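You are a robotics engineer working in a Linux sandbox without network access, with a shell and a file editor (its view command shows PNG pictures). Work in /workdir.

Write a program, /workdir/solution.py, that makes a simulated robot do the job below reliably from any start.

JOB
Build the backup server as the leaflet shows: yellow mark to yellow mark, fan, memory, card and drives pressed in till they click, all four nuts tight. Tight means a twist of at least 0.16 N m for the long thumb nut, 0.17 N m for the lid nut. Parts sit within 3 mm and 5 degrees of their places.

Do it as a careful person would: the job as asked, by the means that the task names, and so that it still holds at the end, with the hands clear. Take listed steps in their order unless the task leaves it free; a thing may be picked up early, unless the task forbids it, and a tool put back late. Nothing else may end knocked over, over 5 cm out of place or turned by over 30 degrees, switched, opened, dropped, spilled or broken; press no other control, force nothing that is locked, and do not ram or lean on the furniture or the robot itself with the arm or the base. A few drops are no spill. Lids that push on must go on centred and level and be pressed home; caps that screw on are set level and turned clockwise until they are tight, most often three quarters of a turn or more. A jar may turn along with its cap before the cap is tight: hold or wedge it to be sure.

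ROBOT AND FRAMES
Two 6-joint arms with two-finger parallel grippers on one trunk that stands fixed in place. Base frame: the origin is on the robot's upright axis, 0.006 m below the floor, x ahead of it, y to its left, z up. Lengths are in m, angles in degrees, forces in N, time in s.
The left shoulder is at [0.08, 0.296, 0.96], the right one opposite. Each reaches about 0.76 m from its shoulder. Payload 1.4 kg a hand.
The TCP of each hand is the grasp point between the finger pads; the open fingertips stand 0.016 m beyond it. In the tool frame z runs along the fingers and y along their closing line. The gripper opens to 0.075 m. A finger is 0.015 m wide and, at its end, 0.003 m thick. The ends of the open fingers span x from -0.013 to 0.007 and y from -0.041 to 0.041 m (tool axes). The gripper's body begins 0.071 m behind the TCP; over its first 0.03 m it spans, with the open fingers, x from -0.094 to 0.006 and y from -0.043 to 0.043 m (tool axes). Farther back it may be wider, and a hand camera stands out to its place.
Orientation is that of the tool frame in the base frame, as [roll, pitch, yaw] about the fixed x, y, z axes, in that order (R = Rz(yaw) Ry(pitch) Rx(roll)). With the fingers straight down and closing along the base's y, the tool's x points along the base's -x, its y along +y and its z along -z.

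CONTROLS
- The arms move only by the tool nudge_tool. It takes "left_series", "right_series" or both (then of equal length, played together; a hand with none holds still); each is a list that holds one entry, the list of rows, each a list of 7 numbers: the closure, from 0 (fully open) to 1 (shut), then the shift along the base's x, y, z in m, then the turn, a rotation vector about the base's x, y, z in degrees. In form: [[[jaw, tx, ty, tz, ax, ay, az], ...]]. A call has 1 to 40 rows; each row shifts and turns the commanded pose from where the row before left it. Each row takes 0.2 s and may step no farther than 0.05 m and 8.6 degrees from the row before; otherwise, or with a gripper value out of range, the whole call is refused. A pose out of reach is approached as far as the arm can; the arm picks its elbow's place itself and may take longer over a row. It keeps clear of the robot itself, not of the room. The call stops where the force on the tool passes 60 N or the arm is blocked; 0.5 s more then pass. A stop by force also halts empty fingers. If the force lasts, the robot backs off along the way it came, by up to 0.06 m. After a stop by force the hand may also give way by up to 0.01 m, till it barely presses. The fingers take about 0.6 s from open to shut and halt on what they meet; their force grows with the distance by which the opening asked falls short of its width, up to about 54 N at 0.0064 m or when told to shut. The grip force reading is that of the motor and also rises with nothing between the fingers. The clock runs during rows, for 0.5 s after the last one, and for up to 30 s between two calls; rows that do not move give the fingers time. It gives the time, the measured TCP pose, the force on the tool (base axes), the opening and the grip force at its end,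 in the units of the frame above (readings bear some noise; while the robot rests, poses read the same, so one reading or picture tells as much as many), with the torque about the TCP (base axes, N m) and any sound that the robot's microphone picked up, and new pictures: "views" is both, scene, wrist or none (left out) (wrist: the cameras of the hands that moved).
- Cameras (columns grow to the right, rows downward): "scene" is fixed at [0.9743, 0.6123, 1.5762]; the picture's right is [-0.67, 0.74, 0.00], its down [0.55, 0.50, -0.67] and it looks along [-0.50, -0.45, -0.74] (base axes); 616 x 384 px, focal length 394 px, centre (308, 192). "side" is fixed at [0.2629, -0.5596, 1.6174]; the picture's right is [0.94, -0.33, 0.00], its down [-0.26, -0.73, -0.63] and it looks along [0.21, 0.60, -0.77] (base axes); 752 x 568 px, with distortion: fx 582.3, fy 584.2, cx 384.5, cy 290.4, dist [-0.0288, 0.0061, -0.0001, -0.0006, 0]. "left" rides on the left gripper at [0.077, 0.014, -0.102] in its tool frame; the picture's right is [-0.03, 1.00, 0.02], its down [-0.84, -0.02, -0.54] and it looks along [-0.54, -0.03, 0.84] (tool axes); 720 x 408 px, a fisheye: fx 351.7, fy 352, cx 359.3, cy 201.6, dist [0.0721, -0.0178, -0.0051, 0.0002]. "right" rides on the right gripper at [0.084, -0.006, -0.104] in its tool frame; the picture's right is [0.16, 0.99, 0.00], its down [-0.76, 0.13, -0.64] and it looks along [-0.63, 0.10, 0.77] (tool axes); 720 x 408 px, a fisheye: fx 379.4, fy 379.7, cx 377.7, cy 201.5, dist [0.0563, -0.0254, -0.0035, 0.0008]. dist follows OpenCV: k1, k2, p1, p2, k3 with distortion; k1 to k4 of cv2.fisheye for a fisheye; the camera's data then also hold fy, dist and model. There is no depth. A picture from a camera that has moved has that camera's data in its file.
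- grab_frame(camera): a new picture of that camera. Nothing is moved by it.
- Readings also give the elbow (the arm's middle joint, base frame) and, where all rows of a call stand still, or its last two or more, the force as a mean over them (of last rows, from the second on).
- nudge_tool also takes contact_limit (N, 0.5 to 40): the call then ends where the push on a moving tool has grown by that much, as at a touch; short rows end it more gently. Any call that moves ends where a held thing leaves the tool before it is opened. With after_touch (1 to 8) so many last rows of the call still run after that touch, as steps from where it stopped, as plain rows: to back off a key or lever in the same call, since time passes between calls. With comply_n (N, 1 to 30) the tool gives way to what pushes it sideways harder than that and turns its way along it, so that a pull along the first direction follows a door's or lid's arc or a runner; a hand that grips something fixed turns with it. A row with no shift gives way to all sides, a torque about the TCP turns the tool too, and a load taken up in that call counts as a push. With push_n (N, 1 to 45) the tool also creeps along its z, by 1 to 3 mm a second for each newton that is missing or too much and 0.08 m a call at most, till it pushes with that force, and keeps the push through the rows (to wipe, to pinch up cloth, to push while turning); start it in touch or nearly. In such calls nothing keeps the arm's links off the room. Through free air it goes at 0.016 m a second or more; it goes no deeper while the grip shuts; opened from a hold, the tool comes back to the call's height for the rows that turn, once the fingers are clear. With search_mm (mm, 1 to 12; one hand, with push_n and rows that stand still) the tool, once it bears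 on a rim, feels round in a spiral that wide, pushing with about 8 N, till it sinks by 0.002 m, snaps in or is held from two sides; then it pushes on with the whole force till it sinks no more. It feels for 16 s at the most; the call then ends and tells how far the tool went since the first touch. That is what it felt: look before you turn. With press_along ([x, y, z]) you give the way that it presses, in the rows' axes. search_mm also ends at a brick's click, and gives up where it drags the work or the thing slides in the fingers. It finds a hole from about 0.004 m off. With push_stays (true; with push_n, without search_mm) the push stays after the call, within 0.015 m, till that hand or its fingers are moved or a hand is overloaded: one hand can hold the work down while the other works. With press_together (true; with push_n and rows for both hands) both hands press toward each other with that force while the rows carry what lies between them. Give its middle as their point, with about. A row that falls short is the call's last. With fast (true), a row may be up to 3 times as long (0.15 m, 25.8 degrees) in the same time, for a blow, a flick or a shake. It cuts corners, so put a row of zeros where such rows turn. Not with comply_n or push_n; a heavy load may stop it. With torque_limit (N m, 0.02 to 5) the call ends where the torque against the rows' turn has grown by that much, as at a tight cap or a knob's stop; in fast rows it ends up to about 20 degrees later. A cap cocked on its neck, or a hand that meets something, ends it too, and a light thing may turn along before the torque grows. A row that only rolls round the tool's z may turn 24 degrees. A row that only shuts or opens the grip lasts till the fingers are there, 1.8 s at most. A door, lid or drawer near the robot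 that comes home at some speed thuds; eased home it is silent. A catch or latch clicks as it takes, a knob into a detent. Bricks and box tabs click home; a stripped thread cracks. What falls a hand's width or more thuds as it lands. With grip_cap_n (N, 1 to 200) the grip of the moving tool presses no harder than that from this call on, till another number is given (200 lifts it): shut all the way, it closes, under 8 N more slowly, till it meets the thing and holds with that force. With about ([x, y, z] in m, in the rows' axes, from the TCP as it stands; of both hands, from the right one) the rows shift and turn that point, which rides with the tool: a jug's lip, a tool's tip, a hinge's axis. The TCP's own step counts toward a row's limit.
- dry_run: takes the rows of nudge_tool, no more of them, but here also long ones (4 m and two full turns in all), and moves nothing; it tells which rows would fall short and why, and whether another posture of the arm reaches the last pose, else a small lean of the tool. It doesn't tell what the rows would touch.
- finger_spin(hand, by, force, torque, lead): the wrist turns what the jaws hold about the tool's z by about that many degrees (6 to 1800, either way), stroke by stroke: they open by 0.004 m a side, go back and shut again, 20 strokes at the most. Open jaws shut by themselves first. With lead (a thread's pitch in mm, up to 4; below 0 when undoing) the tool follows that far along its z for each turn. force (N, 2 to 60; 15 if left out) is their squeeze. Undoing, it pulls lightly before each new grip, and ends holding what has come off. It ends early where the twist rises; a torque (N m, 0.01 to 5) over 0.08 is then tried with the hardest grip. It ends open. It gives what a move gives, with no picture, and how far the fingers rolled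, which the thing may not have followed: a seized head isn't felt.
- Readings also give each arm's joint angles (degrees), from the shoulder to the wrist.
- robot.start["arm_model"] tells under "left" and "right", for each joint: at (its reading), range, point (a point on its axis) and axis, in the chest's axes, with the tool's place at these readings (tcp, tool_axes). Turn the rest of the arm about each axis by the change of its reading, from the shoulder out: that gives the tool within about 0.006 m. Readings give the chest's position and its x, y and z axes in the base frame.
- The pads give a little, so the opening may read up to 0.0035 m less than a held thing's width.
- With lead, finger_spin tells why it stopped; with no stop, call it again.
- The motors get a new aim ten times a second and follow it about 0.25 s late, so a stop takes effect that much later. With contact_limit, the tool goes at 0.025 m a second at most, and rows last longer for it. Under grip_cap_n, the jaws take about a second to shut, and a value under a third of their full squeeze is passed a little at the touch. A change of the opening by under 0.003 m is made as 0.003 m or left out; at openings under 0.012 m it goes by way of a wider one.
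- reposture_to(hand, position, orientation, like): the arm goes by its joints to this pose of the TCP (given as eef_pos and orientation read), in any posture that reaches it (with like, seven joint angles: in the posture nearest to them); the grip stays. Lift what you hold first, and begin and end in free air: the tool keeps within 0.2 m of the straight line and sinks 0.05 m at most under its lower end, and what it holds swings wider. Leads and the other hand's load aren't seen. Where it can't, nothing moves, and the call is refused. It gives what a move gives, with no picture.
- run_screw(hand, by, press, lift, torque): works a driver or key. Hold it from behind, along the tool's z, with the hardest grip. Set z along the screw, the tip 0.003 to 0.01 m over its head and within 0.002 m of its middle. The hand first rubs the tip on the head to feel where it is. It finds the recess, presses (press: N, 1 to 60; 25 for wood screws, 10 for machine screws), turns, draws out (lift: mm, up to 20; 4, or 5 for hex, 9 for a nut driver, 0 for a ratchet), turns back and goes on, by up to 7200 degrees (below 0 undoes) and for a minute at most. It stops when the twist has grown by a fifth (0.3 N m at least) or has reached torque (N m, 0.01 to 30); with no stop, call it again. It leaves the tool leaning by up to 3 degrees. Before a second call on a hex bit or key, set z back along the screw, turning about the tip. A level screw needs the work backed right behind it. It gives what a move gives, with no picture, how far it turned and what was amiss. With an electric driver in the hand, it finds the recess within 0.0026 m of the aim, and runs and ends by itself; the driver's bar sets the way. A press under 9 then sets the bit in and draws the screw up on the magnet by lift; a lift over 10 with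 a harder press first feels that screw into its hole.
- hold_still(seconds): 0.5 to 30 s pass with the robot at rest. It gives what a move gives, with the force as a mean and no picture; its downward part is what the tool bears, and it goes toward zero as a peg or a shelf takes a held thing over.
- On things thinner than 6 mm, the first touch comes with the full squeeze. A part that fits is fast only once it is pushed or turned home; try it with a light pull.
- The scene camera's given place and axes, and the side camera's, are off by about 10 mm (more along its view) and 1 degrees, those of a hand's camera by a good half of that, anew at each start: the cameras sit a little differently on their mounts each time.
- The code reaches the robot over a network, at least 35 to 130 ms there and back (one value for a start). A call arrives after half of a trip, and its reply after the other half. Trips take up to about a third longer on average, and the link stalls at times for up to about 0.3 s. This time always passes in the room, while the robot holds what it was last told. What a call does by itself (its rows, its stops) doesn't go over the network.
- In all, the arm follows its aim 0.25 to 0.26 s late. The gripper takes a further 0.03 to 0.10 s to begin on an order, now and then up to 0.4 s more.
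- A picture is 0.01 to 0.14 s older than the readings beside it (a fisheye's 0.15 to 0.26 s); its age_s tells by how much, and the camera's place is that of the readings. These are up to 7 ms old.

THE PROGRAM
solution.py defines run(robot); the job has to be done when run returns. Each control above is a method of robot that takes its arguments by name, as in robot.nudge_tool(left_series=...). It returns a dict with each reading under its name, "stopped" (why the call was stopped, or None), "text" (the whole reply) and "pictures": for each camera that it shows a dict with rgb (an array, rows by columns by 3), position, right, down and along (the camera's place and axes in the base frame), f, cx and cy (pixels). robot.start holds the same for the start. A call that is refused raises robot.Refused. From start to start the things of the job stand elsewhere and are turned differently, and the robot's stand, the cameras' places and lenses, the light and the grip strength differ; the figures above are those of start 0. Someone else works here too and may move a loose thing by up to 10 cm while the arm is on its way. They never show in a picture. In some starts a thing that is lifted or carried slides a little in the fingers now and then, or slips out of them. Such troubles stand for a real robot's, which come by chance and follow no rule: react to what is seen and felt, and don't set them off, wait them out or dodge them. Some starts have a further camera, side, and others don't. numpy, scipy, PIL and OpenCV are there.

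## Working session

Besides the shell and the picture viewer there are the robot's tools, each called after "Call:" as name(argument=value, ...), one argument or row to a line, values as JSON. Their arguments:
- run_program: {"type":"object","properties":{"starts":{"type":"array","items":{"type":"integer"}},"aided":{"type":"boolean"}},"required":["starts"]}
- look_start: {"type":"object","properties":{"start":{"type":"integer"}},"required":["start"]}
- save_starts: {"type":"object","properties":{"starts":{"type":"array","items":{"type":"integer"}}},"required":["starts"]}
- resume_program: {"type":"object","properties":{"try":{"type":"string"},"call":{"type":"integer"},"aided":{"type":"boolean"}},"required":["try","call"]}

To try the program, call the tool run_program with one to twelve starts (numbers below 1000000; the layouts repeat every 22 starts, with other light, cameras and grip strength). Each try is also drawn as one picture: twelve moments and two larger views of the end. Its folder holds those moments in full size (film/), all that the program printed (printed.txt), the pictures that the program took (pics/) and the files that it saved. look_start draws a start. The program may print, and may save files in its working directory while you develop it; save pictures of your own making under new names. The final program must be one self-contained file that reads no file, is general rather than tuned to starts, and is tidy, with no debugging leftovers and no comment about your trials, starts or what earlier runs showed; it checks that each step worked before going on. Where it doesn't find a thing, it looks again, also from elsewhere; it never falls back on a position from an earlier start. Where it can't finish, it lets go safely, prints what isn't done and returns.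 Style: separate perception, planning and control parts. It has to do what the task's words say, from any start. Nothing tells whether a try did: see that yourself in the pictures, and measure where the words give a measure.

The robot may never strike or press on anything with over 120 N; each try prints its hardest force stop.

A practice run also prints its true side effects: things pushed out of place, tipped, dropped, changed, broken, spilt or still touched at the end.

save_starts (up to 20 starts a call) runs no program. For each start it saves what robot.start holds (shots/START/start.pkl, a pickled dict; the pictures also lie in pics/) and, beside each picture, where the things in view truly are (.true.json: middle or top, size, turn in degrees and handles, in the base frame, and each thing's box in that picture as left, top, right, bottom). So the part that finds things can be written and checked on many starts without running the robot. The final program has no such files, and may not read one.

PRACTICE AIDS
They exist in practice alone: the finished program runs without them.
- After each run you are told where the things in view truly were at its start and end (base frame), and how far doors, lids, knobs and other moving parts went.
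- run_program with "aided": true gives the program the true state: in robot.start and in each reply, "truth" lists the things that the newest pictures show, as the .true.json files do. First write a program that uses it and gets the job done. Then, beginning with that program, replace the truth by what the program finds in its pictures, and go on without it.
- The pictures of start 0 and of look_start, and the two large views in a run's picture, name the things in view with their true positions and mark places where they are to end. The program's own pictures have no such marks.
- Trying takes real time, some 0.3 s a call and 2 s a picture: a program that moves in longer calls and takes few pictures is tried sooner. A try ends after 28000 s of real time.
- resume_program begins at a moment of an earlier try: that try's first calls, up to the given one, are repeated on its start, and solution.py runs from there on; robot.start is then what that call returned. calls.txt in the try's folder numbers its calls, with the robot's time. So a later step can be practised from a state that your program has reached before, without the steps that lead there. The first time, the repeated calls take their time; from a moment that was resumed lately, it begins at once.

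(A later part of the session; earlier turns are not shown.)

Call:
run_program(
  starts=[1,3,8,9,11,15,32,41],
  aided=true,
)

```text
start 1: the program ran to its end; ended at 1244 s after 766 calls; force stops 0; side effects: sv ram0 on the floor; sv ram1 on the floor; sv net on the floor; sv top0 on the floor; the hand isn't clear of sv lid; sv ram0 was dropped, not set down; picture: runs/015_start1/film.png
truly, at the start (base frame, m): server frame middle [0.588, -0.006, 0.797], turned -92.0 degrees; processor middle [0.389, -0.2, 0.762], turned 1.0 degrees; heat sink middle [0.347, -0.371, 0.764], turned 48.0 degrees; server lid middle [0.602, 0.328, 0.767], turned 7.0 degrees; long thumb nut middle [0.436, -0.343, 0.76], turned 90.0 degrees; long thumb nut middle [0.502, -0.36, 0.772], turned 170.0 degrees; processor fan middle [0.557, -0.444, 0.751], turned -6.0 degrees; memory module middle [0.447, -0.251, 0.768], turned -92.0 degrees; memory module middle [0.486, -0.252, 0.768], turned -92.0 degrees; network card middle [0.525, -0.253, 0.779], turned 178.0 degrees; backup drive middle [0.566, -0.255, 0.786], turned -2.0 degrees; backup drive middle [0.607, -0.257, 0.786], turned -2.0 degrees; lid nut middle [0.444, 0.083, 0.752], turned 144.0 degrees; lid nut middle [0.407, 0.41, 0.752], turned 84.0 degrees; server parts board middle [0.486, -0.286, 0.758], turned -92.0 degrees; lid board middle [0.552, 0.277, 0.748], turned -91.0 degrees
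truly, at the end (base frame, m): server frame middle [0.37, -0.022, 0.797], turned -101.0 degrees; heat sink middle [0.373, -0.003, 0.778], turned 79.0 degrees; server lid middle [0.602, 0.328, 0.767], turned 7.0 degrees; long thumb nut middle [0.416, -0.341, 0.76], turned 90.0 degrees; long thumb nut middle [0.381, 0.039, 0.789], turned -137.0 degrees; processor fan middle [0.373, -0.002, 0.793], turned -11.0 degrees; memory module middle [0.006, -0.284, 0.031], turned 76.0 degrees; memory module middle [0.044, -0.722, 0.007], turned -26.0 degrees; network card middle [0.01, -0.375, 0.01], turned -117.0 degrees; backup drive middle [0.356, -0.091, 0.79], turned 79.0 degrees; backup drive middle [0.351, -0.119, 0.79], turned 79.0 degrees; lid nut middle [0.313, 0.234, 0.014], turned 85.0 degrees; lid nut middle [0.407, 0.41, 0.752], turned 84.0 degrees; lid board middle [0.552, 0.277, 0.748], turned -91.0 degrees; server parts board middle [0.466, -0.285, 0.758], turned -93.0 degrees; server leaflet middle [0.843, 0.002, 0.877], turned -100.0 degrees
truly, parts that move: door lever turns from 0 (shut) to 40 (open) degrees: -0 at the start, -0 to -0 on the way, -0 at the end

start 3: the program ran to its end; ended at 1013 s after 660 calls; force stops 0; side effects: sv fan on the floor; sv ram0 on the floor; sv ram1 on the floor; sv net on the floor; sv lid is still touched; sv lid was dropped, not set down; picture: runs/015_start3/film.png
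truly, at the start (base frame, m): server frame middle [0.543, 0.057, 0.794], turned -68.0 degrees; processor middle [0.402, -0.137, 0.759], turned -172.0 degrees; heat sink middle [0.375, -0.3, 0.761], turned 79.0 degrees; server lid middle [0.527, 0.359, 0.764], turned -171.0 degrees; long thumb nut middle [0.445, -0.3, 0.769], turned 126.0 degrees; long thumb nut middle [0.538, -0.285, 0.757], turned -115.0 degrees; processor fan middle [0.654, -0.374, 0.749], turned -71.0 degrees; memory module middle [0.464, -0.185, 0.765], turned -91.0 degrees; memory module middle [0.502, -0.185, 0.765], turned -91.0 degrees; network card middle [0.54, -0.185, 0.775], turned 179.0 degrees; backup drive middle [0.58, -0.187, 0.782], turned -1.0 degrees; backup drive middle [0.619, -0.187, 0.782], turned -1.0 degrees; lid nut middle [0.305, 0.348, 0.75], turned -91.0 degrees; lid nut middle [0.32, 0.152, 0.75], turned 14.0 degrees; lid board middle [0.502, 0.346, 0.746], turned -84.0 degrees; server parts board middle [0.502, -0.218, 0.755], turned -91.0 degrees
truly, at the end (base frame, m): server frame middle [0.395, 0.03, 0.794], turned -88.0 degrees; processor middle [0.394, 0.049, 0.761], turned -88.0 degrees; heat sink middle [0.394, 0.048, 0.775], turned 93.0 degrees; server lid middle [0.268, 0.454, 0.817], turned -133.0 degrees; long thumb nut middle [0.396, 0.007, 0.786], turned 11.0 degrees; long thumb nut middle [0.53, -0.286, 0.757], turned -116.0 degrees; processor fan middle [-0.35, -0.383, 0.009], turned 26.0 degrees; memory module middle [-0.046, -0.703, 0.005], turned -86.0 degrees; memory module middle [0.384, -0.501, 0.018], turned -166.0 degrees; network card middle [0.241, -0.509, 0.008], turned -11.0 degrees; backup drive middle [0.397, -0.038, 0.786],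 turned 92.0 degrees; backup drive middle [0.399, -0.066, 0.786], turned -88.0 degrees; lid nut middle [0.305, 0.348, 0.75], turned -91.0 degrees; lid nut middle [0.313, 0.16, 0.75], turned 6.0 degrees; server parts board middle [0.494, -0.215, 0.755], turned -93.0 degrees; lid board middle [0.502, 0.346, 0.746], turned -84.0 degrees

start 8: the program ran to its end; ended at 1167 s after 714 calls; force stops 0; side effects: sv ram0 on the floor; sv ram1 on the floor; sv net on the floor; sv top0 on the floor; sv lid is still touched; sv ram0 was dropped, not set down; picture: runs/015_start8/film.png
truly, at the start (base frame, m): server frame middle [0.573, 0.031, 0.788], turned 92.0 degrees; processor middle [0.413, -0.171, 0.75], turned -29.0 degrees; heat sink middle [0.36, -0.387, 0.749], turned -160.0 degrees; server lid middle [0.515, 0.296, 0.755], turned -178.0 degrees; long thumb nut middle [0.441, -0.352, 0.761], turned -92.0 degrees; long thumb nut middle [0.528, -0.323, 0.761], turned 12.0 degrees; processor fan middle [0.403, -0.258, 0.747], turned -73.0 degrees; memory module middle [0.475, -0.221, 0.756], turned -97.0 degrees; memory module middle [0.516, -0.226, 0.756], turned -97.0 degrees; network card middle [0.556, -0.23, 0.768], turned 173.0 degrees; backup drive middle [0.599, -0.237, 0.775], turned -7.0 degrees; backup drive middle [0.642, -0.242, 0.775], turned -7.0 degrees; lid nut middle [0.409, 0.101, 0.74], turned -36.0 degrees; lid nut middle [0.423, -0.062, 0.74], turned 116.0 degrees; lid board middle [0.498, 0.3, 0.735], turned -90.0 degrees; server parts board middle [0.51, -0.262, 0.745], turned -97.0 degrees
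truly, at the end (base frame, m): server frame middle [0.404, 0.037, 0.788], turned 88.0 degrees; processor middle [0.404, 0.016, 0.752], turned 88.0 degrees; heat sink middle [0.403, 0.017, 0.767], turned -92.0 degrees; server lid middle [0.26, 0.447, 0.817], turned -142.0 degrees; long thumb nut middle [0.405, 0.062, 0.779], turned 50.0 degrees; long thumb nut middle [0.519, -0.322, 0.761], turned 10.0 degrees; processor fan middle [0.403, 0.017, 0.783], turned -2.0 degrees; memory module middle [-0.047, -0.327, -0.006], turned 110.0 degrees; memory module middle [0.295, -0.635, -0.006], turned -31.0 degrees; network card middle [0.063, -0.333, 0.019], turned 47.0 degrees; backup drive middle [0.407, 0.111, 0.78], turned -91.0 degrees; backup drive middle [0.635, -0.247, 0.775], turned -9.0 degrees; lid nut middle [1.287, 0.48, 0.002], turned -114.0 degrees; lid nut middle [0.049, -0.224, 0.057], turned 52.0 degrees; server parts board middle [0.502, -0.26, 0.745], turned -99.0 degrees; door lever middle [0.064, 0.745, 1.011], turned to -0.0 degrees (shut 0.0, open 40.0)
truly, parts that move: door lever turns from 0 (shut) to 40 (open) degrees: -0 at the start, -0 to -0 on the way, -0 at the end

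start 9: the program ran to its end; ended at 1699 s after 1049 calls; force stops 0; side effects: sv ram1 on the floor; sv net on the floor; sv drive0 on the floor; sv drive1 on the floor; picture: runs/015_start9/film.png
truly, at the start (base frame, m): server frame middle [0.552, -0.025, 0.792], turned 95.0 degrees; processor middle [0.395, -0.219, 0.758], turned 26.0 degrees; heat sink middle [0.407, -0.396, 0.76], turned 74.0 degrees; server lid middle [0.53, 0.28, 0.763], turned -7.0 degrees; long thumb nut middle [0.481, -0.359, 0.768], turned -72.0 degrees; long thumb nut middle [0.515, -0.378, 0.768], turned -165.0 degrees; processor fan middle [0.587, -0.453, 0.748], turned 73.0 degrees; memory module middle [0.462, -0.258, 0.764], turned -83.0 degrees; memory module middle [0.499, -0.254, 0.764], turned -83.0 degrees; network card middle [0.536, -0.248, 0.774], turned -173.0 degrees; backup drive middle [0.575, -0.244, 0.781], turned 7.0 degrees; backup drive middle [0.614, -0.24, 0.781], turned 7.0 degrees; lid nut middle [0.458, 0.119, 0.749], turned -180.0 degrees; lid nut middle [0.411, 0.13, 0.749], turned -82.0 degrees; server parts board middle [0.503, -0.286, 0.754], turned -83.0 degrees; lid board middle [0.517, 0.28, 0.745], turned -96.0 degrees
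truly, at the end (base frame, m): server frame middle [0.387, -0.04, 0.792], turned 90.0 degrees; processor middle [0.387, -0.059, 0.76], turned 90.0 degrees; heat sink middle [0.386, -0.058, 0.773], turned -89.0 degrees; server lid middle [0.387, -0.041, 0.844], turned -90.0 degrees; long thumb nut middle [0.387, -0.018, 0.785], turned 72.0 degrees; long thumb nut middle [0.506, -0.38, 0.768], turned -166.0 degrees; processor fan middle [0.387, -0.052, 0.79], turned -180.0 degrees; memory module middle [0.328, -0.467, 0.744], turned 34.0 degrees; memory module middle [0.209, -0.428, 0.017], turned 156.0 degrees; network card middle [-0.138, -0.8, 0.007], turned 85.0 degrees; backup drive middle [-0.325, -0.633, 0.006], turned -92.0 degrees; backup drive middle [-0.272, -0.485, 0.006], turned 44.0 degrees; lid nut middle [0.305, 0.071, 0.841], turned 130.0 degrees; lid nut middle [0.411, 0.13, 0.749], turned -82.0 degrees; lid board middle [0.517, 0.28, 0.745], turned -96.0 degrees; server parts board middle [0.495, -0.287, 0.754], turned -84.0 degrees
truly, parts that move: door lever turns from 0 (shut) to 40 (open) degrees: -0 at the start, -0 to -0 on the way, -0 at the end

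start 11: the program ran to its end; ended at 1096 s after 716 calls; force stops 0; side effects: sv ram0 on the floor; sv ram0 was dropped, not set down; picture: runs/015_start11/film.png
truly, at the start (base frame, m): server frame middle [0.539, -0.005, 0.801], turned -84.0 degrees; processor middle [0.417, -0.193, 0.766], turned -7.0 degrees; heat sink middle [0.557, -0.435, 0.76], turned 180.0 degrees; server lid middle [0.559, 0.246, 0.771], turned -173.0 degrees; long thumb nut middle [0.458, -0.366, 0.776], turned -62.0 degrees; long thumb nut middle [0.542, -0.348, 0.776], turned -150.0 degrees; processor fan middle [0.41, -0.434, 0.756], turned -93.0 degrees; memory module middle [0.477, -0.238, 0.772], turned -93.0 degrees; memory module middle [0.515, -0.24, 0.772], turned -93.0 degrees; network card middle [0.553, -0.241, 0.782], turned 177.0 degrees; backup drive middle [0.593, -0.245, 0.789], turned -3.0 degrees; backup drive middle [0.633, -0.247, 0.789], turned -3.0 degrees; lid nut middle [0.357, 0.135, 0.757], turned 153.0 degrees; lid nut middle [0.365, 0.268, 0.757], turned -61.0 degrees; lid board middle [0.546, 0.259, 0.752], turned -82.0 degrees; server parts board middle [0.514, -0.273, 0.762], turned -93.0 degrees
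truly, at the end (base frame, m): server frame middle [0.42, -0.013, 0.801], turned -92.0 degrees; processor middle [0.421, 0.007, 0.768], turned -91.0 degrees; heat sink middle [0.421, 0.005, 0.782], turned -91.0 degrees; server lid middle [0.421, -0.012, 0.854], turned 88.0 degrees; long thumb nut middle [0.42, -0.036, 0.793], turned 64.0 degrees; long thumb nut middle [0.539, -0.338, 0.776], turned -145.0 degrees; processor fan middle [0.421, 0.005, 0.797], turned -2.0 degrees; memory module middle [0.052, -0.277, 0.012], turned 106.0 degrees; memory module middle [0.361, 0.009, 0.782], turned -92.0 degrees; network card middle [0.543, -0.231, 0.782], turned -178.0 degrees; backup drive middle [0.583, -0.233, 0.789], turned 2.0 degrees; backup drive middle [0.623, -0.229, 0.789], turned 2.0 degrees; lid nut middle [0.357, 0.135, 0.757], turned 153.0 degrees; lid nut middle [0.34, 0.103, 0.854], turned 76.0 degrees; lid board middle [0.546, 0.259, 0.752], turned -82.0 degrees; server parts board middle [0.506, -0.265, 0.762], turned -88.0 degrees
truly, parts that move: door lever turns from 0 (shut) to 40 (open) degrees: -0 at the start, -0 to -0 on the way, -0 at the end

start 15: the program ran to its end; ended at 1191 s after 776 calls; force stops 0; side effects: sv ram0 on the floor; sv lid was dropped, not set down; picture: runs/015_start15/film.png
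truly, at the start (base frame, m): server frame middle [0.533, 0.004, 0.797], turned -84.0 degrees; processor middle [0.4, -0.238, 0.762], turned -153.0 degrees; heat sink middle [0.353, -0.378, 0.763], turned 172.0 degrees; server lid middle [0.494, 0.282, 0.768], turned -169.0 degrees; long thumb nut middle [0.462, -0.373, 0.772], turned -149.0 degrees; long thumb nut middle [0.542, -0.378, 0.772], turned -95.0 degrees; processor fan middle [0.52, -0.452, 0.756], turned -134.0 degrees; memory module middle [0.466, -0.28, 0.768], turned -86.0 degrees; memory module middle [0.504, -0.277, 0.768], turned -86.0 degrees; network card middle [0.542, -0.273, 0.779], turned -176.0 degrees; backup drive middle [0.583, -0.271, 0.786], turned 4.0 degrees; backup drive middle [0.639, -0.244, 0.786], turned 4.0 degrees; lid nut middle [0.342, 0.081, 0.753], turned 162.0 degrees; lid nut middle [0.318, 0.31, 0.762], turned -98.0 degrees; lid board middle [0.464, 0.271, 0.749], turned -82.0 degrees; server parts board middle [0.507, -0.31, 0.758], turned -86.0 degrees
truly, at the end (base frame, m): server frame middle [0.41, -0.064, 0.797], turned -96.0 degrees; processor middle [0.412, -0.045, 0.764], turned -96.0 degrees; heat sink middle [0.411, -0.046, 0.778], turned -95.0 degrees; server lid middle [0.302, 0.423, 0.764], turned -159.0 degrees; long thumb nut middle [0.408, -0.087, 0.789], turned -87.0 degrees; long thumb nut middle [0.529, -0.38, 0.772], turned -95.0 degrees; processor fan middle [0.412, -0.038, 0.796], turned -98.0 degrees; memory module middle [0.065, -0.349, 0.008], turned 125.0 degrees; memory module middle [0.357, -0.039, 0.774], turned -96.0 degrees; network card middle [-0.096, -0.166, 0.052], turned -118.0 degrees; backup drive middle [0.403, -0.132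, 0.79], turned -96.0 degrees; backup drive middle [0.4, -0.161, 0.79], turned -96.0 degrees; lid nut middle [0.313, 0.084, 0.753], turned 113.0 degrees; lid nut middle [0.318, 0.31, 0.762], turned -98.0 degrees; server parts board middle [0.493, -0.312, 0.758], turned -85.0 degrees; lid board middle [0.464, 0.271, 0.749], turned -82.0 degrees
truly, parts that move: door lever turns from 0 (shut) to 40 (open) degrees: -0 at the start, -0 to -0 on the way, -0 at the end

start 32: the program ran to its end; ended at 1152 s after 730 calls; force stops 0; side effects: sv nut0 on the floor; sv ram0 on the floor; sv ram1 on the floor; the hand isn't clear of sv top0; picture: runs/015_start32/film.png
truly, at the start (base frame, m): server frame middle [0.525, 0.059, 0.805], turned 24.0 degrees; processor middle [0.427, -0.144, 0.768], turned -6.0 degrees; heat sink middle [0.4, -0.249, 0.77], turned 50.0 degrees; server lid middle [0.561, 0.344, 0.772], turned -178.0 degrees; long thumb nut middle [0.525, -0.31, 0.766], turned 84.0 degrees; long thumb nut middle [0.565, -0.297, 0.766], turned 85.0 degrees; processor fan middle [0.608, -0.374, 0.757], turned -2.0 degrees; memory module middle [0.493, -0.187, 0.774], turned -91.0 degrees; memory module middle [0.534, -0.188, 0.774], turned -91.0 degrees; network card middle [0.575, -0.187, 0.786], turned 179.0 degrees; backup drive middle [0.619, -0.189, 0.793], turned -1.0 degrees; backup drive middle [0.661, -0.19, 0.793], turned -1.0 degrees; lid nut middle [0.336, 0.146, 0.758], turned 72.0 degrees; lid nut middle [0.393, 0.371, 0.766], turned 21.0 degrees; lid board middle [0.537, 0.344, 0.753], turned -88.0 degrees; server parts board middle [0.535, -0.223, 0.764], turned -91.0 degrees
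truly, at the end (base frame, m): server frame middle [0.445, 0.032, 0.805], turned 21.0 degrees; processor middle [0.426, 0.025, 0.77], turned 21.0 degrees; heat sink middle [0.426, 0.025, 0.785], turned 20.0 degrees; server lid middle [0.444, 0.031, 0.862], turned -159.0 degrees; long thumb nut middle [-0.825, 0.435, 0.018], turned 27.0 degrees; long thumb nut middle [0.564, -0.297, 0.766], turned 85.0 degrees; processor fan middle [0.426, 0.025, 0.801], turned 20.0 degrees; memory module middle [0.201, -0.461, 0.013], turned 152.0 degrees; memory module middle [0.208, -0.3, 0.013], turned 1.0 degrees; network card middle [0.574, -0.187, 0.786], turned 179.0 degrees; backup drive middle [0.617, -0.189, 0.793], turned -1.0 degrees; backup drive middle [0.66, -0.19, 0.793], turned -1.0 degrees; lid nut middle [0.528, 0.158, 0.859], turned 135.0 degrees; lid nut middle [0.393, 0.371, 0.766], turned 21.0 degrees; lid board middle [0.537, 0.344, 0.753], turned -88.0 degrees; server leaflet middle [0.838, 0.004, 0.882], turned -90.0 degrees
truly, parts that move: door lever turns from 0 (shut) to 40 (open) degrees: -0 at the start, -0 to -0 on the way, -0 at the end

start 41: the program ran to its end; ended at 751 s after 458 calls; force stops 0; side effects: sv ram0 on the floor; sv net on the floor; sv drive0 is still touched; sv ram0 was dropped, not set down; picture: runs/015_start41/film.png
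truly, at the start (base frame, m): server frame middle [0.609, -0.051, 0.793], turned 99.0 degrees; processor middle [0.462, -0.245, 0.754], turned -169.0 degrees; heat sink middle [0.414, -0.395, 0.757], turned 43.0 degrees; server lid middle [0.522, 0.265, 0.76], turned 101.0 degrees; long thumb nut middle [0.534, -0.425, 0.752], turned -12.0 degrees; long thumb nut middle [0.565, -0.432, 0.766], turned 101.0 degrees; processor fan middle [0.518, -0.518, 0.743], turned 160.0 degrees; memory module middle [0.522, -0.306, 0.761], turned -99.0 degrees; memory module middle [0.563, -0.312, 0.761], turned -99.0 degrees; network card middle [0.603, -0.318, 0.772], turned 171.0 degrees; backup drive middle [0.646, -0.326, 0.78], turned -9.0 degrees; backup drive middle [0.689, -0.333, 0.78], turned -9.0 degrees; lid nut middle [0.419, -0.014, 0.744], turned 153.0 degrees; lid nut middle [0.409, 0.075, 0.744], turned -168.0 degrees; door lever middle [0.128, 0.687, 1.016], turned to -0.0 degrees (shut 0.0, open 40.0); lid board middle [0.563, 0.229, 0.74], turned -71.0 degrees
truly, at the end (base frame, m): server frame middle [0.568, -0.073, 0.793], turned 84.0 degrees; heat sink middle [0.566, -0.095, 0.772], turned -95.0 degrees; server lid middle [0.522, 0.265, 0.76], turned 101.0 degrees; long thumb nut middle [0.519, -0.423, 0.752], turned -12.0 degrees; long thumb nut middle [0.562, -0.14, 0.784], turned -53.0 degrees; processor fan middle [0.566, -0.095, 0.788], turned -5.0 degrees; memory module middle [0.256, -0.455, -0.001], turned -44.0 degrees; memory module middle [0.547, -0.312, 0.761], turned -99.0 degrees; network card middle [-0.633, -0.547, 0.002], turned 91.0 degrees; backup drive middle [0.627, -0.33, 0.78], turned -9.0 degrees; backup drive middle [0.672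, -0.335, 0.78], turned -9.0 degrees; lid nut middle [0.419, -0.014, 0.744], turned 153.0 degrees; lid nut middle [0.409, 0.075, 0.744], turned -168.0 degrees; server parts board middle [0.539, -0.346, 0.75], turned -99.0 degrees; door lever middle [0.128, 0.687, 1.016], turned to -0.0 degrees (shut 0.0, open 40.0); server leaflet middle [0.857, -0.085, 0.868], turned -84.0 degrees
truly, parts that move: door lever turns from 0 (shut) to 40 (open) degrees: -0 at the start, -0 to -0 on the way, -0 at the end
```

```bash
cd /workdir; awk 'NR%4==1' dev/mon.txt | tr '\n' ';'; for s in 1 3 8 9 11 15 32 41; do echo "--- $s"; grep -E "SETBACK|=>|Traceback|Error" runs/015_start$s/say.txt | sed 's/  */ /g; s/long thumb/th/; s/ module//g; s/backup //g; s/network //g; s/processor fan/fan/g' | cut -c1-110; done
```

```text
--- 1
 => processor est [0.3 1.8 1.5] true [ 0.3 2.4 2.1 -1. 3. ] clicks 0
 => processor est [-1. -0.7 -1.6] true [-0.7 0.3 1.1 0. 0. ] clicks 0
 => heat sink est [ 0.2 -0.5 -0.2] true [ 0.4 -0.7 0.8 -180. 0. ] clicks 0
SETBACK th nut no plan
 => th nut est [0.3 0.4 5.6] true [ -0. -0.2 5.4 114. 0. ] clicks 0
 => th nut est [ 0.4 -0.6 1.6] true [ -0.1 0.1 0.2 -37. 0. ] clicks 0
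 => fan est [-2.4 -0.8 -2.9] true [ 0.2 -0.7 0.9 90. 1. ] clicks 1
SETBACK memory the memory does not go into its seat
SETBACK memory the memory does not go into its seat
SETBACK card the card does not go into its seat
 => drive est [ 0.1 -0.5 0.5] true [ 0.6 -0.6 1.6 -180. 0. ] clicks 2
 => drive est [ 0.3 -0. 1. ] true [ 1. 0. 2.6 -180. 0. ] clicks 2
 => drive est [-0.1 0.1 0.8] true [ -0. -0.1 1.6 -180. 0. ] clicks 3
SETBACK server lid the fingers do not get round the server lid
--- 3
 => processor est [1.3 0.3 2.1] true [ 0.8 -0.1 1.1 0. 3. ] clicks 0
 => processor est [ 0.2 -0.3 -1. ] true [-0.3 -1.1 -0. 0. 0. ] clicks 0
 => heat sink est [-0.4 -0.6 -0.4] true [ 0.7 -1.1 0.2 -180. 0. ] clicks 0
 => th nut est [0.3 0.5 5.1] true [ 0.5 0.2 4.2 -59. 0. ] clicks 0
 => th nut est [0.2 0.1 0. ] true [-0.5 0.2 -0.1 99. 0. ] clicks 0
SETBACK fan the fan does not go into its seat
SETBACK memory the memory does not go into its seat
SETBACK memory the memory does not go into its seat
SETBACK card the right arm cannot reach that far
 => drive est [ 0.4 -0.2 -0.1] true [ 0.5 -0.4 0.3 -180. 0. ] clicks 1
 => drive est [-0. -0.9 2.1] true [0.4 0.7 1.3 0. 0. ] clicks 1
 => drive est [-0.2 0. 1.4] true [0.4 0.7 0.3 0. 0. ] clicks 2
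SETBACK server lid the server lid cannot be seen over its seat
--- 8
 => processor est [ 1.8 -1.4 1.6] true [ 1.7 -1.3 2.4 1. 0. ] clicks 0
 => processor est [-0.6 0.7 -1.2] true [-0.2 -0.4 0.5 0. 0. ] clicks 0
 => heat sink est [ 0.8 0.4 -0.1] true [ 0.7 0.6 0.2 -180. 0. ] clicks 0
 => th nut est [-0. -0.3 7. ] true [ 0.1 0.4 6.5 -77. 0. ] clicks 0
 => th nut est [-0.1 0.2 1. ] true [ 0.1 0.8 -0.2 -39. 0. ] clicks 0
 => fan est [ 1.7 -0.1 -0.7] true [ 1.6 1.3 0.2 -90. 1. ] clicks 1
SETBACK memory the memory does not go into its seat
SETBACK memory the memory does not go into its seat
SETBACK card the card does not go into its seat
 => drive est [ 0.1 -0.6 -0.4] true [ -0.7 -0.4 1.1 -179. 0. ] clicks 2
SETBACK drive no plan
SETBACK server lid the server lid cannot be seen over its seat
--- 9
 => processor est [1.1 1.2 3.1] true [ 1.7 0. 1.7 -1. 3. ] clicks 0
 => processor est [-0.2 0. 0.3] true [0.6 0. 0.6 0. 0. ] clicks 0
 => heat sink est [-0.3 -0.1 -0.2] true [ -0.5 0. 1. -179. 0. ] clicks 0
 => th nut est [-1. -0.4 6.8] true [ 0.8 0. 6.3 -116. 0. ] clicks 0
 => th nut est [-0.5 -0.4 1.1] true [ 0.8 1.1 0.9 -19. 0. ] clicks 0
 => fan est [-0.6 -0.1 0.8] true [ 4.9 3.2 5. 90. 1. ] clicks 0
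 => fan est [4.2 2.9 3.4] true [ 6. 4.3 5. 90. 1. ] clicks 0
SETBACK memory the memory does not go into its seat
SETBACK memory the memory does not go into its seat
SETBACK card the card does not go into its seat
SETBACK drive the drive does not go into its seat
SETBACK drive the drive does not go into its seat
 => server lid est [-0.6 -0. 1.3] true [ 0. 0. 0.4 -180. 0. ] clicks 0
 => lid nut est [-0.3 -0.8 -0.3] true [ 0.8 0.5 3.5 -38. 0. ] clicks 0
 => lid nut est [ 0. 0. -1.3] true [-0.2 0.5 0.3 40. 0. ] clicks 0
--- 11
 => processor est [-0.4 -0.4 3.1] true [-1. -0.4 1.5 2. 3. ] clicks 0
 => processor est [ 0.1 -0. -1.1] true [-1. -0.4 0.4 0. 0. ] clicks 0
 => heat sink est [-0.3 -0.4 -0.2] true [ 0. -1.4 0.4 0. 0. ] clicks 0
 => th nut est [0.2 0.3 5.3] true [ 0.2 0.4 5.3 -120. 0. ] clicks 0
 => th nut est [0.1 0.2 0.2] true [ 0.2 0.4 0. 154. 0. ] clicks 0
 => fan est [2.8 0.6 2.7] true [ 1. 0.7 0.8 90. 1. ] clicks 1
SETBACK memory the memory does not go into its seat
SETBACK memory the memory does not go into its seat
SETBACK card the fingers do not get round the card
SETBACK drive the fingers do not get round the drive
SETBACK drive the drive is no longer where it was
 => server lid est [-0.2 0.6 1.3] true [ 0. -1.1 0.1 -180. 0. ] clicks 1
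SETBACK lid nut stopped in row 9 (right hand): the arm was blocked (hand on something outside)
 => lid nut est [-5.5 1.7 0.3] true [-4.4 -0.6 6.4 1. 35. ] clicks 1
 => lid nut est [-0.3 0.3 2.8] true [ 0.9 -0.4 3.2 168. 0. ] clicks 1
--- 15
 => processor est [1.8 0.2 2.2] true [ 1.1 0.3 1.6 -1. 3. ] clicks 0
 => processor est [-0.7 0.3 -0.7] true [0.1 0.3 0.6 0. 0. ] clicks 0
 => heat sink est [ 0.3 -0.7 -0.2] true [ 1.1 -0.7 0.5 0. 0. ] clicks 0
 => th nut est [-0.1 0.2 5.6] true [ 0.1 -0.4 6.4 139. 0. ] clicks 0
 => th nut est [0.1 0.2 0.1] true [0.1 0.6 0.1 8. 0. ] clicks 0
SETBACK fan the fan does not go into its seat
SETBACK memory the memory does not go into its seat
 => memory est [-1.9 -0.6 -0.3] true [0.1 0.6 3.2 0. 4. ] clicks 1
SETBACK card the card does not go into its seat
 => drive est [ 0.2 -0.5 0.1] true [-0.7 0.9 1.5 0. 0. ] clicks 3
 => drive est [-0.1 -0.4 0.3] true [-0.3 -1.5 1.5 0. 0. ] clicks 4
SETBACK server lid the server lid cannot be seen over its seat
--- 32
 => processor est [ 0.6 -0.3 1.8] true [ 1.1 -0.4 1.8 -1. 3. ] clicks 0
 => processor est [-0.1 -0. -0.2] true [ 0.1 -0.1 0.8 0. 0. ] clicks 0
 => heat sink est [ 0.4 -0.7 0. ] true [ 0.7 -1.3 0.8 0. 0. ] clicks 0
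SETBACK th nut the long thumb nut does not go into its seat
SETBACK th nut no plan
 => fan est [-2.2 -0.9 1.6] true [ 0.1 -0.1 1.1 -1. 0. ] clicks 1
SETBACK memory the memory does not go into its seat
SETBACK memory the memory does not go into its seat
SETBACK card no plan
SETBACK drive no plan
SETBACK drive no plan
 => server lid est [-0.6 0.1 0.4] true [ -0.6 1.3 0.3 -180. 0. ] clicks 1
 => lid nut est [0.3 0.2 2.7] true [ 0.3 -1.8 3.4 -120. 0. ] clicks 1
 => lid nut est [-0.1 0.1 -0.8] true [ 0.3 -1.8 0.4 114. 0. ] clicks 1
--- 41
 => processor est [-0. -0.3 1.2] true [-0.2 -0.2 1.6 1. 3. ] clicks 0
 => processor est [-0.7 -0.3 -0.9] true [-0.2 -0.2 -0.3 0. 0. ] clicks 0
 => heat sink est [-0.7 0.3 0.6] true [ -1.3 0.7 0.3 -180. 0. ] clicks 0
SETBACK th nut no plan
 => th nut est [-0.7 0.6 5.2] true [ 0.4 -0.9 4.6 55. 0. ] clicks 0
 => th nut est [-0. -0. -0.6] true [ 0.4 -0.9 -0.2 -138. 0. ] clicks 0
 => fan est [-0.6 0.7 3.5] true [ -1.2 -0.3 2.1 -89. 1. ] clicks 0
 => fan est [2.7 1.9 7.6] true [ -1.2 -0.3 0.2 -89. 1. ] clicks 1
SETBACK memory the memory does not go into its seat
SETBACK memory no plan
SETBACK card the right arm cannot reach that far
SETBACK drive the fingers have missed the drive
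SETBACK drive no plan
SETBACK server lid no planawk: fatal: cannot open file `dev/mon.txt' for reading: No such file or directory
```

```bash
cd /workdir && for s in 1 3 8 9 11 15 32 41; do stat -c '%w %y' runs/015_start$s/say.txt | awk '{print substr($2,1,5),substr($5,1,5)}'; done | tr '\n' ';'; awk '/plan memory/{c++} c==1' runs/015_start1/say.txt | sed 's/  */ /g' | cut -c1-170 | head -48
```

```text
00:51 01:33;00:53 01:23;00:52 01:32;00:52 01:45;00:53 01:26;00:53 01:33;00:53 01:28;00:52 01:13;plan memory module cost 1.0 right slant 10.0 10.0
 #283 look r:modul 0.56/164 d1.0
 #287 look r:modul 0.61/161 d1.5
 miss [-0.9 0.6 -2.3 0. -0. 0. ]
 width 5.4/6.2 59.8
 #294 look r:modul 0.74/103 d1.1
 vantage True el 50 d 0.25 apart 73 cpu 0.1
== checkpoint ov5 call 296 t 526.5 cpu 19
 #297 look r:frame 0.60/193 d2.4 r:modul 0.86/98 d4.3 l:frame 0.60/180 d2.7 l:modul 0.83/90 d1.1
 was [-1.2 0.7 34.4] est [ 0.7 1.7 34.9 0.1 0.6 0.1] true [ 0.7 1.4 37.6 0. 1. ]
 #300 look r:frame 0.61/165 d0.9 r:modul 0.81/101 d0.4 l:frame 0.63/156 d0.1 l:modul 0.77/89 d0.4
 was [-1.2 -0.1 16.7] est [-0.6 -0.5 15.7 -0.1 1.3 0. ] true [ 0.1 -0.8 18. 0. 1. ]
 strokes 17 z 7.8 7.5 7.0 6.7 7.0 6.8 7.0 6.9 7.2 7.4 7.1 7.3 7.0 7.0 7.0 6.8 7.1
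 #321 look r:frame 0.65/138 d3.1 r:modul 0.86/97 d0.2 l:frame 0.66/152 d0.6 l:modul 0.73/86 d0.2
 was [-0.4 -3. 7.1] est [ 0.1 -0. 7.6 0.4 1.3 -0.3] true [-0.1 0.2 8.7 0. 2. ]
 #323 look r:frame 0.67/174 d2.4 r:modul 0.79/102 d0.2 l:frame 0.61/168 d0.2 l:modul 0.73/91 d0.2
 was [ 1.8 -3.9 18.1] est [ 3.5 -5.3 18. -0.7 0.3 -0.2] true [ 3.1 -5.5 20.1 0. 1. ]
 #326 look r:frame 0.56/153 d1.1 r:modul 0.82/102 d0.2 l:frame 0.62/147 d0.1 l:modul 0.64/86 d0.2
 was [ 2.5 -0.8 16.3] est [ 2.7 0. 16.9 -0.4 -1.8 -0.2] true [ 1.9 0.6 19. 0. 2. ]
 strokes 17 z 8.9 8.6 7.7 7.6 8.2 7.9 8.4 7.3 7.4 7.8 7.4 7.7 7.1 7.4 8.1 7.4 7.7
 #349 look r:frame 0.60/147 d1.6 r:modul 0.67/102 d0.1 l:frame 0.67/138 d0.2 l:modul 0.69/84 d0.2
 was [-0.1 3. 7.7] est [ 0.2 1.5 8.2 -0.2 -1. 0.6] true [-0.3 1.2 9.8 1. 1. ]
 #351 look r:frame 0.63/172 d1.3 r:modul 0.77/104 d0.1 l:frame 0.60/157 d0.0 l:modul 0.74/89 d0.3
 was [ 0. 2. 23.7] est [ 0.2 2.6 23.2 0. -0.9 0.6] true [-0.7 3.2 26.3 1. 1. ]
 #354 look r:frame 0.63/167 d0.3 r:modul 0.83/101 d0.1 l:frame 0.61/161 d0.1 l:modul 0.77/90 d0.3
 was [-2.2 -0. 19.6] est [-2.5 -0.2 19.4 0.1 1. 0.2] true [-2.1 -0.2 22.1 0. 2. ]
 strokes 16 z 9.0 8.2 7.8 7.4 7.4 7.0 7.0 7.3 7.3 7.5 7.2 7.5 7.7 7.0 7.7 6.6
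 #375 look r:frame 0.59/107 d0.9 r:modul 0.86/92 d0.2 l:frame 0.72/140 d0.3 l:modul 0.75/60 d0.5
 was [ 8.8 13.3 6.6] est [ 8.6 12.8 6.9 1. -0.3 -0.5] true [ 8.9 13.5 8.7 -1. 1. ]
 #377 look r:frame 0.64/145 d1.0 r:modul 0.85/98 d0.1 l:frame 0.63/169 d0.1 l:modul 0.85/84 d0.3
 was [ 7.5 13.2 23.7] est [ 8.2 13.4 23.4 0.9 -0.4 -0.6] true [ 8.9 13.5 26.3 -1. 1. ]
 #380 look r:frame 0.58/168 d1.8 r:modul 0.80/101 d0.6 l:frame 0.68/151 d0.2 l:modul 0.73/89 d1.4
 was [ 0.1 0.7 20.9] est [ 1. 2.1 18.9 -0.1 -0.2 -0.1] true [ 0.5 2.4 20.1 0. 1. ]
 strokes 17 z 9.5 10.0 10.1 10.1 9.4 9.9 9.7 9.7 9.8 9.5 10.1 9.9 9.6 9.1 9.5 9.2 9.9
 #403 look r:frame 0.57/133 d1.1 r:modul 0.86/101 d0.1 l:frame 0.66/129 d0.2 l:modul 0.64/65 d0.5
 was [-2.3 7.7 9.9] est [-8.3 11.4 8.6 1.9 0.8 0.4] true [-8.6 11.2 9.8 0. 2. ]
SETBACK memory module the memory module does not go into its seat
 #407 nudge_tool None | heard: thud, thud
== checkpoint p5 call 407 t 693.7 cpu 24
```

```bash
cd /workdir && grep -A11 -E "^#(320|348|374) " runs/015_start1/rub.txt | sed 's/  */ /g'; for s in 3 8 9 11 15 32 41; do echo "-- $s"; awk '/^plan/{n=$2} (n=="memory"||n=="network") && /strokes/{f=1; k=$2} f&&/was/{print substr(n,1,3),k,$0; f=0} (n=="memory"||n=="network")&&/snap|press/{print}' runs/015_start$s/say.txt | sed 's/  */ /g; s/was//; s/est//; s/true//' | cut -c1-120; done | head -64
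```

```text
#320 
 [[-1.4 0.2 -1.3 0.9 -0.7 0.9 -0.3 1.2 0.2 -0.6 -1.3 0.2 -0.7 0.6 -0.5 0.8 -0.4]
 [-1.1 0.8 -1.3 1.4 -1. 1.2 -0.6 1.5 -1.4 1.1 -2.1 1.6 -3.3 2. -2.6 2.4 -3. ]
 [ 7.8 7.5 7. 6.7 7. 6.8 7. 6.9 7.2 7.4 7.1 7.3 7. 7. 7. 6.8 7.1]
 [-0.1 -0.1 -0.2 -0.1 -0.1 -0.1 -0.1 0.1 -0. -0.1 -0.1 -0.1 -0.2 0. -0.3 -0.1 -0.2]
 [ 1.1 1. 1.1 0.9 1.3 1. 1.1 1. 1.2 0.9 1.3 1. 1.3 0.9 1.1 0.9 1.2]
 [-0.1 -0.3 -0.1 -0.4 -0.2 -0.4 -0.2 -0.5 -0.1 -0.1 0. -0.3 0.1 -0.4 -0.1 -0.2 -0.1]
 [-1.5 0. -0. 0.3 0.1 0.3 0.1 0.2 -0.2 -0.3 -0.1 0.3 0.2 0.5 0.3 0.4 0.2]
 [-0. 1.2 -1.3 1.7 -1.6 2. -2. 2.1 -2.6 2.5 -2.8 2.9 -2.7 3.4 -2.3 3.6 -2.2]
 [-0. 0.3 0.3 0.9 0.7 1.4 1.3 1.9 1.8 -0. 0.5 1. 0.8 1.4 1.3 2. 1.8]
 [-0. 0.5 -0.6 0.6 -0.6 0.7 -0.8 1. -1.1 1.3 -1.5 1.7 -1.9 1.8 -2. 2. -2.1]
 [ 3.8 2.6 4.9 3.9 4. 2.8 4. 3.5 4.1 2.8 4.5 3.4 3.5 3.9 4. 3.9 5.1]]
#348 
 [[ 1.1 -0.3 0.4 -0.8 0.4 -1. -0. -1.5 0.1 -0.8 1. -1.6 0.8 -1.9 0.3 -2.1 -0.1]
 [-0.3 -2.2 0.1 -1.8 0.3 -2.2 0.3 -2.8 0.8 -2. 1.8 -2.3 2.1 -2.4 2.1 -2.5 3. ]
 [ 8.9 8.6 7.7 7.6 8.2 7.9 8.4 7.3 7.4 7.8 7.4 7.7 7.1 7.4 8.1 7.4 7.7]
 [ 0.1 -0. -0.3 -0.1 -0.3 -0.4 -0.4 -0.6 -0.5 -0.6 -0.3 -0.5 -0.3 -0.2 -0.3 -0.5 -0.3]
 [-1. -1. -1.4 -0.9 -1.1 -0.9 -1. -0.8 -0.9 -0.9 -1.2 -0.8 -1. -0.4 -1. -0.6 -0.9]
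 [ 0.1 0.3 0.6 0.6 0.5 0.7 0.5 0.4 0.7 0.9 0.3 0.6 0.7 0.5 0.2 0.6 0.3]
 [ 1.5 0. 0.1 -0. 0.2 0.1 0.4 0.4 0.8 0.8 1.1 0.7 1.2 1. 1.5 1.4 2.1]
 [ 0. -1.2 1.7 -0.9 2.5 -0.8 3.5 -0.6 4.5 -0.3 5.2 -0.4 5.4 -0.3 5.5 -0.3 5.6]
 [-0. -0.5 -0.3 -0.7 -0.8 -1.4 -1.3 -1.8 -1.8 -0. -0.1 -0.9 -0.5 -1.5 -0.9 -1.9 -1.4]
 [-0. -0.4 0.5 -0.6 0.6 -0.8 0.7 -1. 0.9 -1.2 1.3 -1.5 1.5 -1.6 1.6 -1.8 1.7]
 [ 2.1 1.7 2. 2.2 0.5 1.7 2. 0.9 1.2 1.8 2.5 1.8 1.4 2. 1.4 1.1 1.1]]
#374 
 [[ 0.3 0.7 -0.8 1.1 -0.3 1.2 0.4 1.4 0.8 0.4 -1. 0.7 -0.9 1.2 -0.9 8.8]
 [-1. 0.3 -2.2 0.4 -1.9 0.8 -1.5 1. -2. 1.1 -3.3 1.2 -3.2 1.8 -2.3 13.3]
 [ 9. 8.2 7.8 7.4 7.4 7. 7. 7.3 7.3 7.5 7.2 7.5 7.7 7. 7.7 6.6]
 [-0.4 -0.4 -0.4 -0.4 -0.4 -0.5 -0.4 -0.3 -0.5 -0.4 -0.6 -0.4 -0.7 -0.4 -0.7 0.8]
 [ 1. 0.9 1.1 0.7 1. 0.8 1.1 0.8 0.9 0.8 1.2 0.7 0.9 0.5 0.7 -0.4]
 [-0.1 -0.1 0.2 -0.2 -0.1 -0.1 -0. -0.4 -0. 0. -0.1 -0.3 0.1 -0.5 -0.2 -0.6]
 [-1.5 0. -0.2 0. -0.3 -0.2 -0.6 -0.7 -1.1 -1.4 -1.5 -1.2 -1.4 -1.1 -1.5 -1.2]
 [-0. 1.2 -1.1 2.1 -0.9 2.9 -0.9 3.5 -1.1 4.1 -1.2 4.9 -0.5 5.5 -0.1 5.7]
 [-0. -0.1 0. 0.7 0.6 1.3 1.2 1.7 1.6 -0.2 0.1 0.8 0.6 1.5 1. 2.1]
 [-0. 0.6 -0.7 0.6 -0.7 0.7 -0.8 1. -1.1 1.3 -1.6 1.5 -1.8 1.7 -1.8 1.9]
 [ 1. 2.5 1.8 1. 3.7 1.6 3.3 3. 2.4 1.6 1.6 2. 1.3 1.2 1.4 0.8]]
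-- 3
mem 15  [ 6. 3.6 -0.7]  [ 9. 6.4 -0.3 -1.3 -0.2 -0.7]  [ 9.6 7.5 0.7 -1. 1. ]
mem 12  [-3.1 3.1 -0.5]  [-1.3 4.8 -0.2 -0. -0.2 0.8]  [-1.2 5.8 0.7 1. 3. ]
mem 10  [-2.6 7.1 7.5]  [-3.8 8.7 4.6 1. 1.3 0.5]  [-4.2 9.1 1.7 1. 1. ]
mem 8  [-2.8 0.2 -1.8]  [-1.3 3.4 -0.2 -0.8 -0.3 0.2]  [-1.2 4.7 0.7 0. 2. ]
mem 7  [15.2 4.7 2.5]  [15.6 3.4 4.3 -2.9 -3.9 -1.2]  [17. 4.7 6. -1. 5. ]
mem 12  [-4.6 4.1 -0.5]  [-1.6 4.5 1.4 -2. -1.2 -1.2]  [-1.1 6.4 2.8 -1. 2. ]
mem 10  [ 4.6 12. 6.4]  [ 6.3 10.3 6.1 -2.4 -0.5 -0.7]  [ 8.7 12.4 8.1 -1. 1. ]
mem 3  [ 1.3 -0.9 5.1]  [ 0.8 -0. 5.9 1.1 0.1 0.9]  [ 2.9 -1.2 8.1 0. 2. ]
-- 8
mem 17  [ 0.4 -2.3 8.1]  [-0.1 -0.6 7.7 -0. 1.1 0.1]  [0.6 0. 8. 0. 1. ]
mem 17  [0.1 2.5 9.6]  [-0.2 -0.6 9. -0.2 -1.3 -0.1]  [-0.4 -0. 9. 0. 2. ]
mem 17  [ 0.2 -2.7 10. ]  [-0.1 -0.9 9.2 -0.5 1.1 0.3]  [ 0.6 -0.9 9. 1. 1. ]
mem 17  [-0.3 1.7 9.6]  [-0.2 -0.7 8.8 0. -1.1 0.3]  [-0.4 -1. 9. 1. 1. ]
mem 13  [-0.7 -0.3 5.4]  [ 0.1 0. 6.6 -0.2 0.1 0. ]  [0.9 0.6 7.1 0. 1. ]
mem 10  [1.1 0.3 6.3]  [-0. -1.5 8. 0.3 -0.7 -0.5]  [-0. -1.4 8. 0. 1. ]
mem 17  [-0.5 -1.6 6.7]  [ 0.3 -0.3 7.6 0.4 1.1 0.5]  [ 0.9 -0.4 8. 1. 2. ]
mem 9  [0.8 0.5 5.5]  [ 0.3 -0.9 6.8 0.1 -0.8 -0.2]  [-0. -1.4 7.1 0. 0. ]
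net 17  [2.9 1.3 9.9]  [-3.4 0.8 7.7 -3.8 1.5 -1.2]  [0.8 1.2 9.5 1. 4. ]
net 17  [-2.1 -2.3 8.5]  [-0. 0.1 9.3 3.6 -0.8 0. ]  [-0. -1.7 9.5 0. 3. ]
net 17  [3. 1.6 9.6]  [-3.3 0.8 7.7 -3.3 1.6 -1.4]  [0.8 1.2 9.5 0. 4. ]
net 17  [-2.2 -1.8 8. ]  [-0.4 -0. 8.9 3.9 0.3 -0. ]  [-0. -1.7 9.5 0. 4. ]
-- 9
mem 17  [ 0.3 -2.1 8.8]  [ 1.4 0. 7.5 2.2 -0.2 0.3]  [ 0.6 -0.7 10. 1. 1. ]
mem 11  [-4.4 -3.7 -0.2]  [-6.5 -5.5 0.6 0.8 0.1 -0.5]  [-8. -6.1 2.5 0. 2. ]
mem 17  [ 0.3 -1.9 8.2]  [ 0. -1.1 8.4 0. 1. 0.2]  [ 0.6 -0.7 10. 0. 1. ]
mem 19  [ 0.1 -9.8 -0.1]  [ -0.8 -10.5 -0.7 2.4 -1.4 -0.1]  [ -2.7 -13.6 1.4 0. 0. ]
mem 17  [-0.5 -2.3 8.7]  [ 0. -1.1 8.4 0.2 2.5 0.2]  [ 0.6 -0.4 10. 0. 3. ]
mem 17  [1. 2.7 7.5]  [-0.1 -0.8 8.1 -0.8 -1.1 0.1]  [-0.5 -0.4 10. 0. 1. ]
mem 17  [-0.7 -1.6 7.5]  [-0.2 -0.6 8. -0.3 1.5 0.1]  [ 0.6 -0.4 10. 0. 2. ]
mem 17  [0.3 1.6 7.9]  [-0.4 -1.2 7.9 0.2 -0.8 -0.3]  [-0.5 -1.5 10. 0. 1. ]
net 17  [2.4 1.8 7.1]  [ 0.6 0.3 8. -3.5 -0.3 0.7]  [0.5 2.2 9.8 1. 4. ]
net 17  [-2.3 -1.4 7.6]  [-0.2 -0.1 8.5 2.9 -0.1 0. ]  [ 0.5 -1.1 10.9 0. 2. ]
net 17  [2.5 1.2 7.6]  [ 0.5 0.3 8.1 -3.7 0.7 0.2]  [1.6 2.2 9.8 1. 4. ]
net 13  [-11.4 -3.3 6.8]  [-10.1 -2.5 7.1 5.1 0.9 0.8]  [-9.2 -3.2 9.8 1. 3. ]
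-- 11
mem 17  [ 1.1 -1.7 6.8]  [ 0.5 1. 7.8 0.6 1.1 -0.3]  [ 1. 0.7 9.4 -1. 1. ]
mem 9  [-3.4 7.9 9.1]  [-4.2 9.4 8.9 2.1 -0. 0.7]  [-3.3 9.1 10.5 0. 1. ]
mem 20  [ 3.6 3.2 -0.3]  [ 6.7 5.6 0.5 -0.1 -1. -0.5]  [ 6.2 6.1 2. -1. 1. ]
mem 17  [0.2 2.5 7.6]  [ 0.4 1.4 7.5 -0.3 -0.7 0.2]  [-0. 1.8 9.4 0. 2. ]
mem 17  [-1.2 -2.2 9.6]  [-0.9 -0.9 6.1 0.8 3.3 -0.6]  [-0. 1.7 9.4 0. 2. ]
mem 17  [ 1.9 0.7 21.1]  [ 2.6 0.8 21.2 0.1 -0.2 0.3]  [ 2.1 1.8 23.1 0. 1. ]
mem 12  [ 3.4 10.6 9. ]  [ 3.6 10.2 8.7 2. 0.5 0. ]  [ 4. 11.3 9.4 0. 4. ]
mem 17  [1.8 1.9 8.4]  [ 2.5 0.4 7.9 -0. -2. 0.3]  [2.1 1.8 8.4 0. 2. ]
-- 15
mem 10  [-2.9 6.6 8.6]  [-5.7 11. 6.8 1.7 1.8 0.5]  [-6. 11.8 7.4 0. 3. ]
mem 17  [0.5 1.1 8.6]  [ 0.6 -0.6 9.1 -0.5 -1.7 0.4]  [ 0.1 0.1 10.5 0. 1. ]
mem 14  [2.2 8.8 7.7]  [ 3.5 12.3 1. 1.1 0.8 -1.4]  [ 3.4 12.6 3.2 -1. 2. ]
mem 17  [-0.1 0. 8. ]  [-0.1 -1.6 7.8 -1. -1. 1.3]  [ 0.1 -0.9 9.5 1. 1. ]
mem 17  [ 0.9 -2.6 9.3]  [0.5 0.5 9.1 0.5 0.7 0. ]  [0.1 0.6 9.5 0. 2. ]
mem 7  [-1.8 -2.1 4. ]  [-1.1 0.3 5.3 -1.9 -1.4 0.2]  [-0.9 1.6 9.5 1. 5. ]
 press -12.0 [-0.3 0.7 -1.6 0.1 0.4 -0. ] [-2. -4.6 12.3]
 press -22.0 [-0.5 0.7 -3.5 0.3 1. 0.1] [-0.3 -4.5 20.5]
 press -32.0 [-2.3 -0.7 -7.3 0.2 1.6 -0.1] [-0.6 -2.9 29.5]
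 press -42.0 [ -4. -2.2 -11.4 -0.2 2.4 -0.1] [ 1.1 -4.7 38.4]
 #503 nudge_tool None | heard: snap
 press -50.0 [ -4.8 -3.5 -16.7 -0.2 2.9 -0.6] [-3.2 -6.3 45.7]
net 11  [-1.1 -1.9 5.5]  [-1.3 -1.1 7.5 -3.3 -1.4 -7.9]  [-0.8 0.8 8.9 -2. 2. ]
net 17  [-3. -3.1 8.1]  [-0.4 -0.5 8.4 3.1 -0. -0. ]  [-0.9 -3.4 10. 1. 5. ]
net 7  [-2.8 1.2 -1.3]  [-5.7 1.6 0.3 -0.3 -0.8 0.2]  [-7.1 0.9 1.6 1. 1. ]
net 17  [-2.5 -2.7 8.3]  [-0.1 -0.5 8.1 3.4 0.2 0.1]  [-0.8 -2.4 8.9 1. 5. ]
-- 32
mem 17  [ 1.6 -1.5 9. ]  [-0.3 0.7 9.5 -0.5 1.2 -0.3]  [ 0.2 0.4 10.6 0. 1. ]
mem 17  [-1.7 2. 9.1]  [-0.3 0.8 9.6 -0.4 -1.3 0.1]  [ 0.2 0.4 10.6 0. 1. ]
```

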